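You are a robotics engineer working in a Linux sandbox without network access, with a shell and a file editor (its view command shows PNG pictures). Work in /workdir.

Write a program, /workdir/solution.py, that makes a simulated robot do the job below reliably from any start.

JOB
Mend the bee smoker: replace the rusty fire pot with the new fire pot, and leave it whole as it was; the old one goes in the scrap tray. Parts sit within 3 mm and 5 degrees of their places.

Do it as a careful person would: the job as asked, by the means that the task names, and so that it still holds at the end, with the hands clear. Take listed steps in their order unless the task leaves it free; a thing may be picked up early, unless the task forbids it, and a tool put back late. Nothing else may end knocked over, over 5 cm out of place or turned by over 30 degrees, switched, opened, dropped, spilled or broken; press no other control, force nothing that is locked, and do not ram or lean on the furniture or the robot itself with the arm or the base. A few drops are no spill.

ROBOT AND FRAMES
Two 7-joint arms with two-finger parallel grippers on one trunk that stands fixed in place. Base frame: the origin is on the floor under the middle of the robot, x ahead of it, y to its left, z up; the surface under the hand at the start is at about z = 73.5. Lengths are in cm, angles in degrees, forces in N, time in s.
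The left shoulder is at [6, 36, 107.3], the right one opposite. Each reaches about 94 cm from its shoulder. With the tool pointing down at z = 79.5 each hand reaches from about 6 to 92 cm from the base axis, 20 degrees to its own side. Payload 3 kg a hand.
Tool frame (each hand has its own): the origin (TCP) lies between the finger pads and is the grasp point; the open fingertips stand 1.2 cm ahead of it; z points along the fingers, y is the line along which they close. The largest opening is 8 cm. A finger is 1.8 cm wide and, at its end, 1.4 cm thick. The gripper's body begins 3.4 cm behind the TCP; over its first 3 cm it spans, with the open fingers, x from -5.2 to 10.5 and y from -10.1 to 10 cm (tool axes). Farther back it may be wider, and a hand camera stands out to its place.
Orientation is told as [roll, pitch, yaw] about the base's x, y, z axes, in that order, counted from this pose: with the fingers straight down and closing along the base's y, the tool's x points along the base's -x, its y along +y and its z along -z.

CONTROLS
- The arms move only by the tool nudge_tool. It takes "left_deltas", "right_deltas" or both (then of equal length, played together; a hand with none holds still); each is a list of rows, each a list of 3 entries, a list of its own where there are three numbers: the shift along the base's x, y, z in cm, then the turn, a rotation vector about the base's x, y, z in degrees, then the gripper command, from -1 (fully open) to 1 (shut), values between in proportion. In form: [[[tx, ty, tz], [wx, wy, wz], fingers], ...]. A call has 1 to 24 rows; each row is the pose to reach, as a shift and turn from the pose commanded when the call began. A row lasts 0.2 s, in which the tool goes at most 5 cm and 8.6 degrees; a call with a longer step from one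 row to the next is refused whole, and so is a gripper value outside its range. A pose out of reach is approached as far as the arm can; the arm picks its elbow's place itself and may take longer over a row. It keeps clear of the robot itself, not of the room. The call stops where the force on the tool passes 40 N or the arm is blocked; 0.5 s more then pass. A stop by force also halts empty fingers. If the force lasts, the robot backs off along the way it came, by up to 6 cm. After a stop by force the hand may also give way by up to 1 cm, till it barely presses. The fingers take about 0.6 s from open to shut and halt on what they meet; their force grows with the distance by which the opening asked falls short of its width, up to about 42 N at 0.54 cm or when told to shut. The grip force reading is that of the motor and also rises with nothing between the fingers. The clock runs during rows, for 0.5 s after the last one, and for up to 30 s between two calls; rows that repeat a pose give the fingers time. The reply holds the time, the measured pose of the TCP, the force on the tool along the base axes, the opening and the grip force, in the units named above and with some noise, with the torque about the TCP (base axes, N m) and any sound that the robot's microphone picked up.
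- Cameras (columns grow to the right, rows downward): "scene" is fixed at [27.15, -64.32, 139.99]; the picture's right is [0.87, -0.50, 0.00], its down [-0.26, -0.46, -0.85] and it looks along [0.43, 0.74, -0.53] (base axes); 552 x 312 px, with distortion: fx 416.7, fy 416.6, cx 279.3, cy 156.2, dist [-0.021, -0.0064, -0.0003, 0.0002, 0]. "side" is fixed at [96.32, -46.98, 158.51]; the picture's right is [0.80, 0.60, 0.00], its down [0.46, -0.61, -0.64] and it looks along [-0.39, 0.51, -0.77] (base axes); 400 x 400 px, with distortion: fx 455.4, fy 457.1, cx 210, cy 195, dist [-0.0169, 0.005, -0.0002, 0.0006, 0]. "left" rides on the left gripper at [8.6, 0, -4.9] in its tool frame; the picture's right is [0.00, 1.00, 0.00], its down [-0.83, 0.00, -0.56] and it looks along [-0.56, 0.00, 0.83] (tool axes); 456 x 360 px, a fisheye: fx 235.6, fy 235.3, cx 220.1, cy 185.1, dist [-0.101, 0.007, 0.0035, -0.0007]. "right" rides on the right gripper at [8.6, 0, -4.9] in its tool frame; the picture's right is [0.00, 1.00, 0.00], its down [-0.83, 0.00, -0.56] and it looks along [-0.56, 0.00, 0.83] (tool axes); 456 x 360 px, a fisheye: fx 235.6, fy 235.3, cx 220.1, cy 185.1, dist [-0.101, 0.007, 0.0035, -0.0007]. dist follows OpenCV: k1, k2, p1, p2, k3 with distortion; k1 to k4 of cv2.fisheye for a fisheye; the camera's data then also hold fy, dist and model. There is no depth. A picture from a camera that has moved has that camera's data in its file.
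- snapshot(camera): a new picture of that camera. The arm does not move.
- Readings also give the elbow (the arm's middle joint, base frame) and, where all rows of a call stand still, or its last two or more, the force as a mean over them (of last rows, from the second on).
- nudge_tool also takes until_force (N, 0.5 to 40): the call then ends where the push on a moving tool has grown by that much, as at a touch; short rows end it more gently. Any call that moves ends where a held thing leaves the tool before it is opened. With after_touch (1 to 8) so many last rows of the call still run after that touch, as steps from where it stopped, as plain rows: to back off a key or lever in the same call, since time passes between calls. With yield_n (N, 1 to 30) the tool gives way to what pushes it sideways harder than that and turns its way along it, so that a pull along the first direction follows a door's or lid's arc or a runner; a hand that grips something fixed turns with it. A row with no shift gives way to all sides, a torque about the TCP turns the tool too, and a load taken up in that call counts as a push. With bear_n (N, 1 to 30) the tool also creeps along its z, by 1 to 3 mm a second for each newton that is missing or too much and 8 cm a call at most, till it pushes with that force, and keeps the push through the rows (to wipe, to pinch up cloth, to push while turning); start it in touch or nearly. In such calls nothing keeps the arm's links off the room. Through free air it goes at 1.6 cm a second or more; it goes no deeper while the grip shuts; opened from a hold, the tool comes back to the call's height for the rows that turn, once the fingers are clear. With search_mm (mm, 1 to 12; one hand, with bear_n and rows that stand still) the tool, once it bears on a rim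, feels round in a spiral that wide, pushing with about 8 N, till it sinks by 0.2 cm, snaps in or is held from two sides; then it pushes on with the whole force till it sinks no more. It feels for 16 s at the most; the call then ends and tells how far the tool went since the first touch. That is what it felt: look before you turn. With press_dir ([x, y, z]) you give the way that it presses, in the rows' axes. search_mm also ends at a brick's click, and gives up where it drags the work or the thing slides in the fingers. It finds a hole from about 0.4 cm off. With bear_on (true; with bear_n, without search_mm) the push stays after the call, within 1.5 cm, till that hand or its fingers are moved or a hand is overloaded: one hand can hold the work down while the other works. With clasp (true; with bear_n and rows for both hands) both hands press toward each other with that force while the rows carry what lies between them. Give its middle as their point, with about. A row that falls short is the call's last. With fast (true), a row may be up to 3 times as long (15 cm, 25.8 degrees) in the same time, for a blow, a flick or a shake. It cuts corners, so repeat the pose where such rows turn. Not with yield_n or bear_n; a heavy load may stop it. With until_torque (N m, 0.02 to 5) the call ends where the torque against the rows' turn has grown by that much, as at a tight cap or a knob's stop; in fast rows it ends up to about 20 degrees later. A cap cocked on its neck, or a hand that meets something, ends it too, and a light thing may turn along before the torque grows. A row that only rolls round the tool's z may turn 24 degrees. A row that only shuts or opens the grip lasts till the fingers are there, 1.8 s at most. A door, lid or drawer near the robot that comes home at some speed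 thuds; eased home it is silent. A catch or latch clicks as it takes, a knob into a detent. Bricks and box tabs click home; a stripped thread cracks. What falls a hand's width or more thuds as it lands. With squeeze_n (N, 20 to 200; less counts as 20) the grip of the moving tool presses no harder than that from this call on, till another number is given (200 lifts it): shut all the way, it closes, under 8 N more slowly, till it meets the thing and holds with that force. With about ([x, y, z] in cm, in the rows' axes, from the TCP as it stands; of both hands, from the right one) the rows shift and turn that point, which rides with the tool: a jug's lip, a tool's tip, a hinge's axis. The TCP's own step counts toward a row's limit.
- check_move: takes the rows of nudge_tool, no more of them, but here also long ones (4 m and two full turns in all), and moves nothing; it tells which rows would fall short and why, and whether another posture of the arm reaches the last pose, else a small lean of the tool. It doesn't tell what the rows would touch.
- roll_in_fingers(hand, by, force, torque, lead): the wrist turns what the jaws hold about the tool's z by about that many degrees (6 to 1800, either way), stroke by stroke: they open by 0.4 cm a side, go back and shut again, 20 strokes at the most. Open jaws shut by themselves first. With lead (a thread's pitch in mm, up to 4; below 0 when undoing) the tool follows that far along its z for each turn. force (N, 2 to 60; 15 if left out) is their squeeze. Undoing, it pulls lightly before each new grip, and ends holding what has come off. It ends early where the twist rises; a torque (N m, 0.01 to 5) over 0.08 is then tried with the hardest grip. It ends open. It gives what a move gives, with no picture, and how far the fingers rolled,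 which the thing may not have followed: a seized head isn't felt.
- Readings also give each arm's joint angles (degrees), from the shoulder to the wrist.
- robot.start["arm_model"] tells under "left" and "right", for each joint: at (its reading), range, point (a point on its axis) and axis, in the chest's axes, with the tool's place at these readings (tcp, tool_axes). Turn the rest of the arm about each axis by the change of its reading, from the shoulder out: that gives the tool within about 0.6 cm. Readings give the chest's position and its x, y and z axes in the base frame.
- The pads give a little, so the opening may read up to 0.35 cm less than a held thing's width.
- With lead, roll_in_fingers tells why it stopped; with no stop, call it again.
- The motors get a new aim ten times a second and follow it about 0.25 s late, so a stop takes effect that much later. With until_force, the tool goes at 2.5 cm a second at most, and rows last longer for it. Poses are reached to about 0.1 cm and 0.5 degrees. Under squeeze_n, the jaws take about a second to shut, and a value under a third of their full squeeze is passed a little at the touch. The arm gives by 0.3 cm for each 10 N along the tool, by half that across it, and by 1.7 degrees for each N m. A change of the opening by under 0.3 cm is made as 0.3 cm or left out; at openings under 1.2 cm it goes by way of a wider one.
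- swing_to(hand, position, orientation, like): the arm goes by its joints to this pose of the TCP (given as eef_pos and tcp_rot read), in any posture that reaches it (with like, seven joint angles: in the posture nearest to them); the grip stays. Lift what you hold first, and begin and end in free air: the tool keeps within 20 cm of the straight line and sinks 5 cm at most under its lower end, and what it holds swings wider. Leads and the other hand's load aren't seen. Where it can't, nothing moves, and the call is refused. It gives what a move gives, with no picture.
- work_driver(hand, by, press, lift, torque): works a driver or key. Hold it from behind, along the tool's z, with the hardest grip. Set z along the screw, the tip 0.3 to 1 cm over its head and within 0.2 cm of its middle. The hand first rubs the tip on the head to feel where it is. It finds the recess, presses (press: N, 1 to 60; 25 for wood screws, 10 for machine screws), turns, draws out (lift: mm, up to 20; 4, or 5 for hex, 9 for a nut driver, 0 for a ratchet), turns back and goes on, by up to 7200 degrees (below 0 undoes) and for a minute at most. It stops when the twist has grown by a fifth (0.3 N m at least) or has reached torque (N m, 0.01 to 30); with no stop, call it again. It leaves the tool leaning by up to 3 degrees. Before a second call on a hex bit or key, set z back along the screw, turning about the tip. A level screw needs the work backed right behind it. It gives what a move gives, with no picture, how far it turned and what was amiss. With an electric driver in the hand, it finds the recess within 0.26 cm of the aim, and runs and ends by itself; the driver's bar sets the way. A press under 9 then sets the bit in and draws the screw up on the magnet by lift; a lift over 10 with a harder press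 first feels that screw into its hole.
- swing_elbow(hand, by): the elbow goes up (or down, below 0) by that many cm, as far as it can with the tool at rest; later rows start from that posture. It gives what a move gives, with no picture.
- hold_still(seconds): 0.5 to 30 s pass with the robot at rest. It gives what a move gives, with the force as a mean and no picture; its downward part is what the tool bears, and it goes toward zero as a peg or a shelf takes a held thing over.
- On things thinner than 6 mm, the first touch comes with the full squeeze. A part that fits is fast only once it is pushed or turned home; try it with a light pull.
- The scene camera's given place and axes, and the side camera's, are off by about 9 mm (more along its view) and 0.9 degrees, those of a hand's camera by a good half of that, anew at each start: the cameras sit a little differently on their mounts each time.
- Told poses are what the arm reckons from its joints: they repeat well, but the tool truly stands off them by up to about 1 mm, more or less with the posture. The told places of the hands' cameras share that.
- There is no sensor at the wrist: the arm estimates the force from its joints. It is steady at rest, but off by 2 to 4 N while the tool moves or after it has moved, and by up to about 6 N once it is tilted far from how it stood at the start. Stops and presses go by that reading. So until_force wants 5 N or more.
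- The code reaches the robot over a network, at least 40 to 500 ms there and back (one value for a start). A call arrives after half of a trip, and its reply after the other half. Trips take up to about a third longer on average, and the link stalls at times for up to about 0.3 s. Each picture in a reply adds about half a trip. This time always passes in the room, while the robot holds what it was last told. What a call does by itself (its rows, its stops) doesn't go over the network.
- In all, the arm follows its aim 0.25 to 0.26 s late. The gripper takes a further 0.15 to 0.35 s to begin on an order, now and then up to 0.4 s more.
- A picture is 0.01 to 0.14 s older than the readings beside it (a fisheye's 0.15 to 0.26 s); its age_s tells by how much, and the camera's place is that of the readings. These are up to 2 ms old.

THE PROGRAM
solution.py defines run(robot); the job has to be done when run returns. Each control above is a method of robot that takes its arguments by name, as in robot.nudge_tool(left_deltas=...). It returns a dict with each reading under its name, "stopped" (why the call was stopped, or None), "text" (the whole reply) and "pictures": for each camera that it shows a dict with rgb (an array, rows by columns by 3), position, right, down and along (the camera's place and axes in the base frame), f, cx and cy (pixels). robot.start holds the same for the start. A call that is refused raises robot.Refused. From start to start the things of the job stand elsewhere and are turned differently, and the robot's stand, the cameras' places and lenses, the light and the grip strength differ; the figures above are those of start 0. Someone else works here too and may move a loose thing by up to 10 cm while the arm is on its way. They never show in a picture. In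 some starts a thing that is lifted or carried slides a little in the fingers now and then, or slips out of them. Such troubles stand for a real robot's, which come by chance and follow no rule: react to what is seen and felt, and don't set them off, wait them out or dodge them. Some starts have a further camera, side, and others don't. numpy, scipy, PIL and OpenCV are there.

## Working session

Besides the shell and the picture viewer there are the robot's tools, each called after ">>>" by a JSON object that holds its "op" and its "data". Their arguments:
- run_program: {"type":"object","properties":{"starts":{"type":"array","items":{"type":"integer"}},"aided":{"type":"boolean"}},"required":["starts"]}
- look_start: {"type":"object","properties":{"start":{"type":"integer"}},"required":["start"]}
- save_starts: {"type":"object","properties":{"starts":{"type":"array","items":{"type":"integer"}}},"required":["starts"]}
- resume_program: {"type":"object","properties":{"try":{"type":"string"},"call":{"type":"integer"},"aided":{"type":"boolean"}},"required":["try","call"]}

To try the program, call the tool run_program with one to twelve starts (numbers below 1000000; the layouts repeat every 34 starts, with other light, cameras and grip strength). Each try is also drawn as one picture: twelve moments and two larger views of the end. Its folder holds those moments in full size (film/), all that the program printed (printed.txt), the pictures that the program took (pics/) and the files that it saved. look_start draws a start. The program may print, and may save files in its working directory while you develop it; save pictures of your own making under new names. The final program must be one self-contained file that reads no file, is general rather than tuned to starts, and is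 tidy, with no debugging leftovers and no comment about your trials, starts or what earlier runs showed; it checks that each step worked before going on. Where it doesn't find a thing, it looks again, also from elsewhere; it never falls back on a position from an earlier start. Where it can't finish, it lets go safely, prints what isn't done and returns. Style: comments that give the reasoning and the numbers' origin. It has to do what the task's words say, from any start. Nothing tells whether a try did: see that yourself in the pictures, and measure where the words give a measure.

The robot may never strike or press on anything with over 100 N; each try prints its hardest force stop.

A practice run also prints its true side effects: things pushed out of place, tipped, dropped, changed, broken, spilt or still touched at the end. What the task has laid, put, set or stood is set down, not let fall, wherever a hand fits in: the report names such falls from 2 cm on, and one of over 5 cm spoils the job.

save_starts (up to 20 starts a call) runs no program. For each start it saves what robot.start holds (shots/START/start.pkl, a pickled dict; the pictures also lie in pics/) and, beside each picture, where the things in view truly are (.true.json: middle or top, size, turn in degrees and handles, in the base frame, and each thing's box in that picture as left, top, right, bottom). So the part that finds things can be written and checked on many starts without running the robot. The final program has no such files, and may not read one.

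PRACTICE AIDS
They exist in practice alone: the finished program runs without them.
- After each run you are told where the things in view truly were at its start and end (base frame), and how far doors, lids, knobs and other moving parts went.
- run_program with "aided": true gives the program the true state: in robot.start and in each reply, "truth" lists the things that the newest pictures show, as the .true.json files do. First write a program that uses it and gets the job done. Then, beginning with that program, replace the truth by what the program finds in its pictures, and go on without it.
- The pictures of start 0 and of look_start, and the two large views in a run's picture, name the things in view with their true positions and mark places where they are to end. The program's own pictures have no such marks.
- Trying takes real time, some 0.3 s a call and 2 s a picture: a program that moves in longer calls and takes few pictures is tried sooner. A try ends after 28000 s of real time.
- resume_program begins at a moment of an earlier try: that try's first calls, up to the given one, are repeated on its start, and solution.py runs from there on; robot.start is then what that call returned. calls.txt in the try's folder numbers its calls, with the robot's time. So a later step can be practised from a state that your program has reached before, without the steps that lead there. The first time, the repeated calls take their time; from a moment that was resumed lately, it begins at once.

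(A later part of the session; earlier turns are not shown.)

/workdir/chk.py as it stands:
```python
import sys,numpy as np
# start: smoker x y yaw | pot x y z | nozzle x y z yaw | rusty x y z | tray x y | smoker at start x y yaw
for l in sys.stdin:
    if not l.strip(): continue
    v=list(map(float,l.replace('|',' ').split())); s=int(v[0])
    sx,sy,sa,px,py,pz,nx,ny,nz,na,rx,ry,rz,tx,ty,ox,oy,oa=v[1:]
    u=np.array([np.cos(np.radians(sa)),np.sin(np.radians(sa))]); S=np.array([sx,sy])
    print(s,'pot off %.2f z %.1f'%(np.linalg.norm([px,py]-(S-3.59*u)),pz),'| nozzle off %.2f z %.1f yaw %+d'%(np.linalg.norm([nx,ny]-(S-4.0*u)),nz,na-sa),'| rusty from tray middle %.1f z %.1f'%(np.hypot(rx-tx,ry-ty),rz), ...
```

```bash
cd /workdir && md5sum solution.py old/final_v3.py runs/054_start187/solution.py && python chk.py <<'E'
166 76.2 -7.7 -66|74.8 -4.5 81.2|74.5 -4.0 91.0 -64|58.6 -2.0 81.2|58.6 -1.9|76.5 -8.7 -66
167 75.2 -14.5 -45|72.6 -11.9 81.2|72.4 -11.6 91.0 -45|78.6 15.5 81.2|78.7 15.4|75.6 -14.8 -48
168 82.4 -17.0 -113|83.8 -13.8 81.2|84.0 -13.3 91.0 -113|78.4 4.5 81.2|78.3 4.6|82.1 -17.7 -111
169 75.4 -2.4 -161|79.0 -1.2 81.2|79.3 -1.1 91.0 -161|62.5 20.1 81.2|62.5 20.1|75.1 -2.7 -160
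170 74.0 -17.3 -97|74.5 -13.6 81.2|74.5 -13.3 91.0 -97|66.8 19.1 81.2|66.8 19.1|73.9 -18.1 -97
171 70.6 -17.2 -163|73.9 -16.2 81.2|74.4 -16.0 91.0 -163|86.6 12.1 81.2|86.7 12.0|70.0 -17.3 -163
172 73.8 -12.0 -70|72.5 -8.7 81.2|72.4 -8.2 91.0 -70|55.2 -2.3 81.2|55.2 -2.2|74.3 -12.8 -70
173 74.3 -18.6 -159|77.7 -17.4 81.2|78.1 -17.1 91.0 -159|62.7 5.9 81.2|62.7 6.0|73.5 -18.7 -160
174 74.9 0.0 -147|77.8 2.0 81.2|78.3 2.2 91.0 -146|53.6 23.5 81.2|53.7 23.6|74.7 -0.5 -147
175 70.3 -18.4 -111|71.7 -15.0 81.2|71.8 -14.5 91.0 -111|68.6 9.6 81.2|68.6 9.6|69.9 -18.9 -111
176 68.8 -10.8 -87|68.7 -7.2 81.2|68.6 -6.8 91.0 -87|76.6 18.6 81.2|76.6 18.7|68.8 -11.8 -87
177 71.4 -15.3 -119|73.2 -12.1 81.2|73.3 -11.8 91.0 -119|78.5 3.7 81.2|78.5 3.8|70.7 -15.4 -120
178 79.6 -4.3 -73|78.6 -0.9 81.2|78.4 -0.5 91.0 -73|71.3 20.8 81.2|71.3 20.7|79.6 -4.7 -72
179 69.6 -4.0 -111|70.8 -0.6 81.2|71.1 -0.2 91.0 -111|53.6 25.0 81.2|53.7 24.9|69.2 -4.8 -111
180 72.8 -2.0 -67|71.5 1.3 81.2|71.2 1.7 91.0 -66|65.0 18.7 81.2|65.0 18.6|72.8 -2.4 -68
181 71.1 -2.1 -38|68.3 0.0 81.2|67.9 0.3 91.0 -37|82.0 26.2 81.2|82.0 26.3|71.2 -2.3 -39
182 66.5 -12.1 -96|66.7 -8.6 81.2|66.9 -8.0 91.0 -96|63.7 12.5 81.2|63.7 12.5|66.5 -12.5 -97
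183 75.5 -15.3 -161|78.9 -14.1 81.2|79.3 -14.0 91.0 -161|71.8 13.5 81.2|71.7 13.7|74.9 -15.2 -162
184 73.8 -3.3 -63|72.1 -0.1 81.2|71.9 0.3 91.0 -63|63.1 22.6 81.2|63.2 22.7|73.9 -3.6 -63
185 71.0 -8.5 -90|71.0 -4.9 81.2|70.9 -4.5 91.0 -90|62.4 12.0 81.2|62.5 12.0|70.9 -9.0 -89
186 55.6 -1.1 -135|58.1 1.4 81.2|58.5 1.8 91.0 -134|62.2 20.7 81.2|62.3 20.7|55.1 -1.4 -135
187 66.2 -3.7 -116|67.8 -0.5 81.2|68.0 -0.1 91.0 -116|61.3 23.9 81.2|61.3 23.9|65.9 -4.0 -115
E
echo "tries with slips:"; grep -l slipped runs/05[234]_start*/printed.txt | wc -l; echo "slips:"; cat runs/05[234]_start*/printed.txt | grep -c slipped; echo "tries with moved:"; grep -l "been moved" runs/05[234]_start*/printed.txt | wc -l; cat runs/05[234]_start*/printed.txt | sort | uniq -c; python lint.py solution.py
```

```text
95c3b88e8af6863cdbfbcee5bad4b8b0  solution.py
95c3b88e8af6863cdbfbcee5bad4b8b0  old/final_v3.py
95c3b88e8af6863cdbfbcee5bad4b8b0  runs/054_start187/solution.py
166 pot off 0.10 z 81.2 | nozzle off 0.09 z 91.0 yaw +2 | rusty from tray middle 0.1 z 81.2 | smoker moved 1.0 cm +0 deg
167 pot off 0.09 z 81.2 | nozzle off 0.08 z 91.0 yaw +0 | rusty from tray middle 0.1 z 81.2 | smoker moved 0.5 cm +3 deg
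168 pot off 0.10 z 81.2 | nozzle off 0.04 z 91.0 yaw +0 | rusty from tray middle 0.1 z 81.2 | smoker moved 0.8 cm -2 deg
169 pot off 0.21 z 81.2 | nozzle off 0.12 z 91.0 yaw +0 | rusty from tray middle 0.0 z 81.2 | smoker moved 0.4 cm -1 deg
170 pot off 0.15 z 81.2 | nozzle off 0.03 z 91.0 yaw +0 | rusty from tray middle 0.0 z 81.2 | smoker moved 0.8 cm +0 deg
171 pot off 0.14 z 81.2 | nozzle off 0.04 z 91.0 yaw +0 | rusty from tray middle 0.1 z 81.2 | smoker moved 0.6 cm +0 deg
172 pot off 0.10 z 81.2 | nozzle off 0.05 z 91.0 yaw +0 | rusty from tray middle 0.1 z 81.2 | smoker moved 0.9 cm +0 deg
173 pot off 0.10 z 81.2 | nozzle off 0.09 z 91.0 yaw +0 | rusty from tray middle 0.1 z 81.2 | smoker moved 0.8 cm +1 deg
174 pot off 0.12 z 81.2 | nozzle off 0.05 z 91.0 yaw +1 | rusty from tray middle 0.1 z 81.2 | smoker moved 0.5 cm +0 deg
175 pot off 0.12 z 81.2 | nozzle off 0.18 z 91.0 yaw +0 | rusty from tray middle 0.0 z 81.2 | smoker moved 0.6 cm +0 deg
176 pot off 0.09 z 81.2 | nozzle off 0.01 z 91.0 yaw +0 | rusty from tray middle 0.1 z 81.2 | smoker moved 1.0 cm +0 deg
177 pot off 0.08 z 81.2 | nozzle off 0.04 z 91.0 yaw +0 | rusty from tray middle 0.1 z 81.2 | smoker moved 0.7 cm +1 deg
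178 pot off 0.06 z 81.2 | nozzle off 0.04 z 91.0 yaw +0 | rusty from tray middle 0.1 z 81.2 | smoker moved 0.4 cm -1 deg
179 pot off 0.10 z 81.2 | nozzle off 0.09 z 91.0 yaw +0 | rusty from tray middle 0.1 z 81.2 | smoker moved 0.9 cm +0 deg
180 pot off 0.10 z 81.2 | nozzle off 0.04 z 91.0 yaw +1 | rusty from tray middle 0.1 z 81.2 | smoker moved 0.4 cm +1 deg
181 pot off 0.11 z 81.2 | nozzle off 0.08 z 91.0 yaw +1 | rusty from tray middle 0.1 z 81.2 | smoker moved 0.2 cm +1 deg
182 pot off 0.19 z 81.2 | nozzle off 0.12 z 91.0 yaw +0 | rusty from tray middle 0.0 z 81.2 | smoker moved 0.4 cm +1 deg
183 pot off 0.03 z 81.2 | nozzle off 0.02 z 91.0 yaw +0 | rusty from tray middle 0.2 z 81.2 | smoker moved 0.6 cm +1 deg
184 pot off 0.07 z 81.2 | nozzle off 0.09 z 91.0 yaw +0 | rusty from tray middle 0.1 z 81.2 | smoker moved 0.3 cm +0 deg
185 pot off 0.01 z 81.2 | nozzle off 0.10 z 91.0 yaw +0 | rusty from tray middle 0.1 z 81.2 | smoker moved 0.5 cm -1 deg
186 pot off 0.05 z 81.2 | nozzle off 0.10 z 91.0 yaw +1 | rusty from tray middle 0.1 z 81.2 | smoker moved 0.6 cm +0 deg
187 pot off 0.04 z 81.2 | nozzle off 0.05 z 91.0 yaw +0 | rusty from tray middle 0.0 z 81.2 | smoker moved 0.4 cm -1 deg
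tries with slips:
10
slips:
15
tries with moved:
3
     34 Done: the rusty fire pot is in the scrap tray, the new one is in the can, and the nozzle is back on.
      2 Trouble: the new fire pot slipped out of the fingers
      3 Trouble: the nozzle has been moved
      5 Trouble: the nozzle slipped out of the fingers
      8 Trouble: the rusty fire pot slipped out of the fingers
unused def run
```

View /workdir/runs/053_start167/film.png

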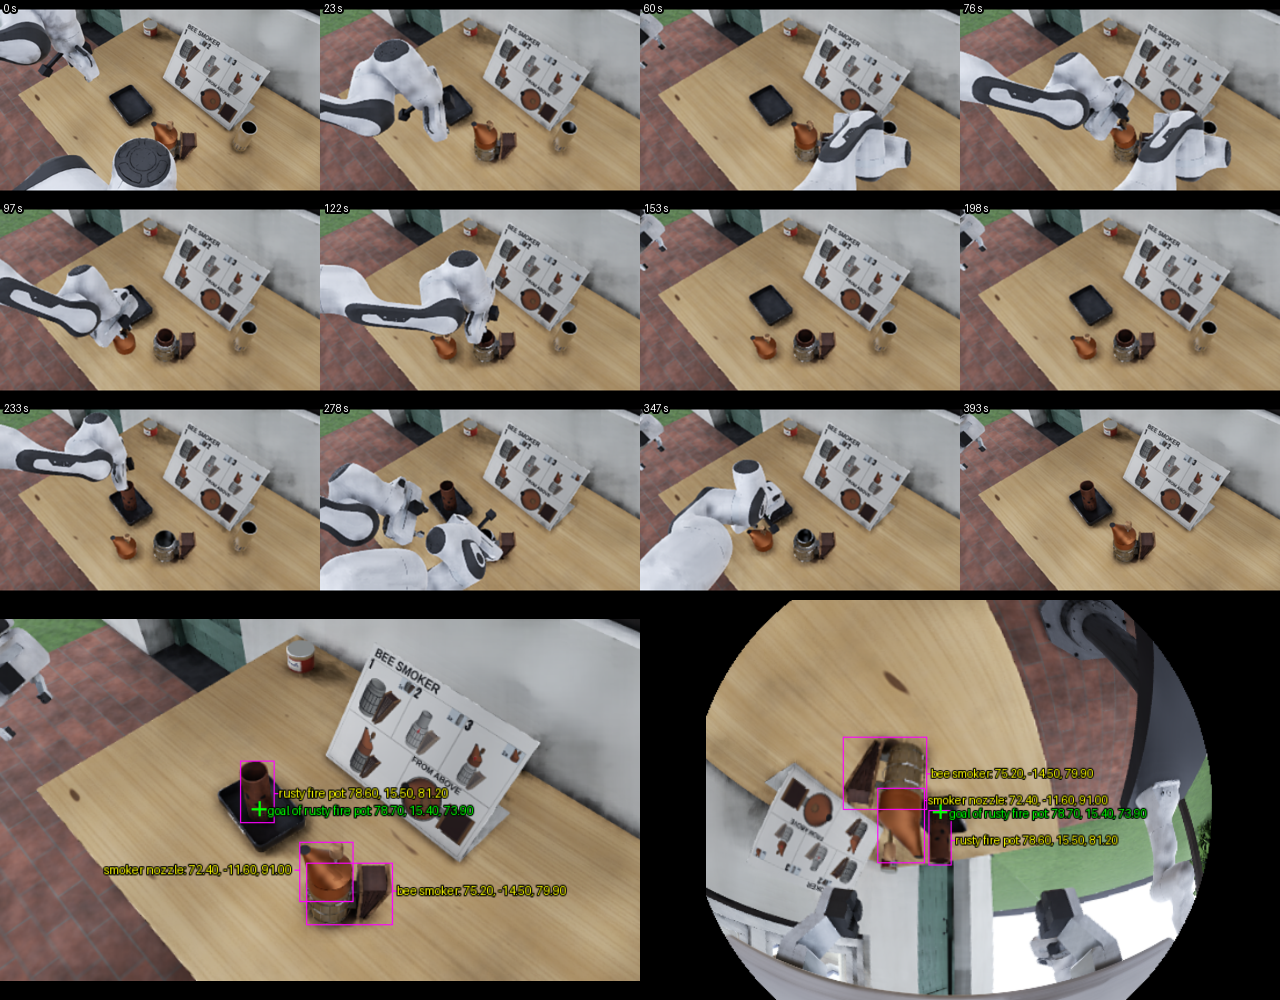

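View /workdir/runs/054_start187/film.png

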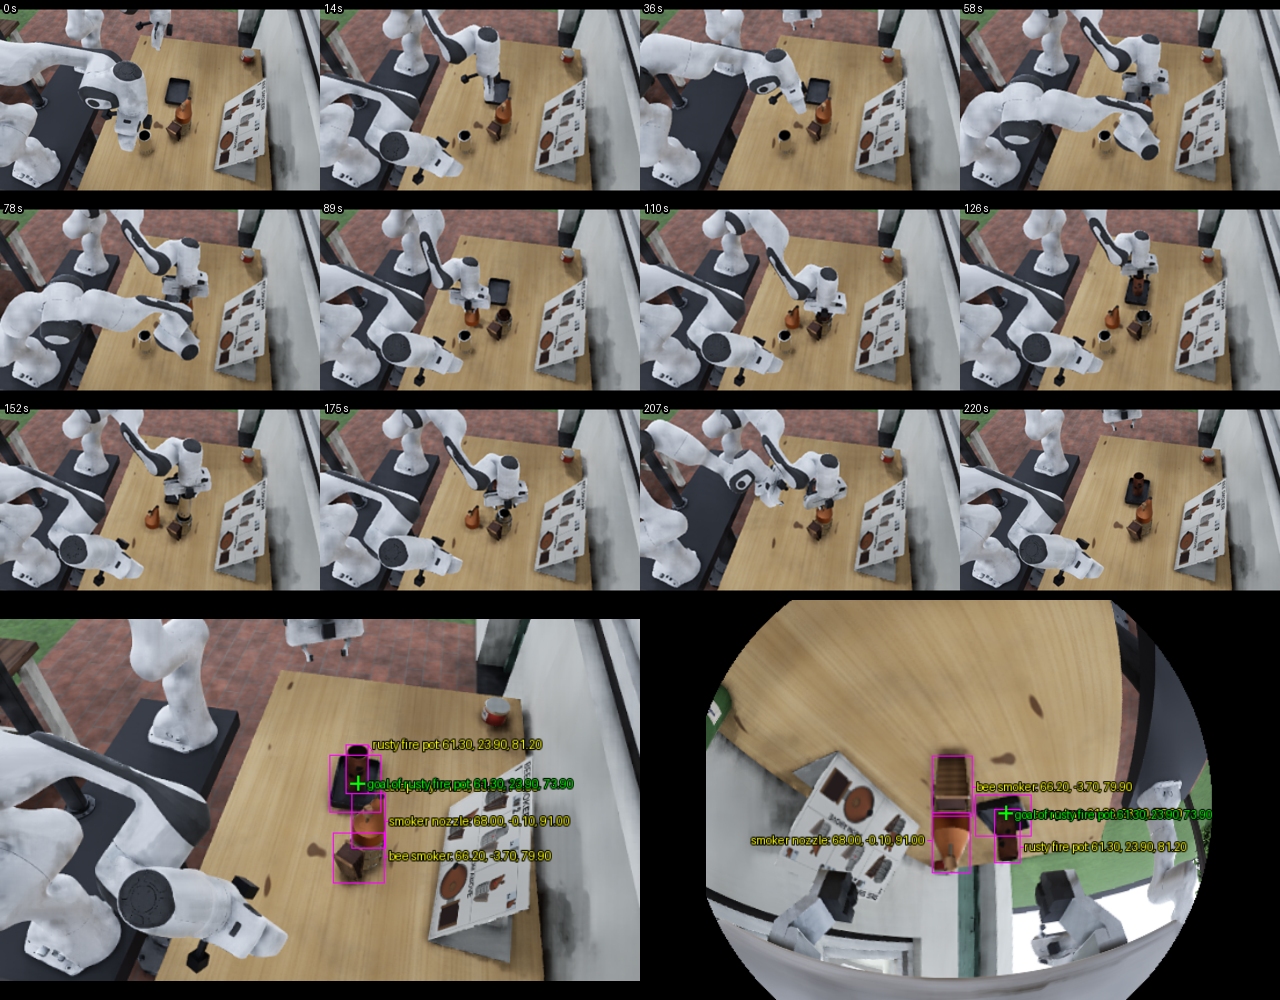

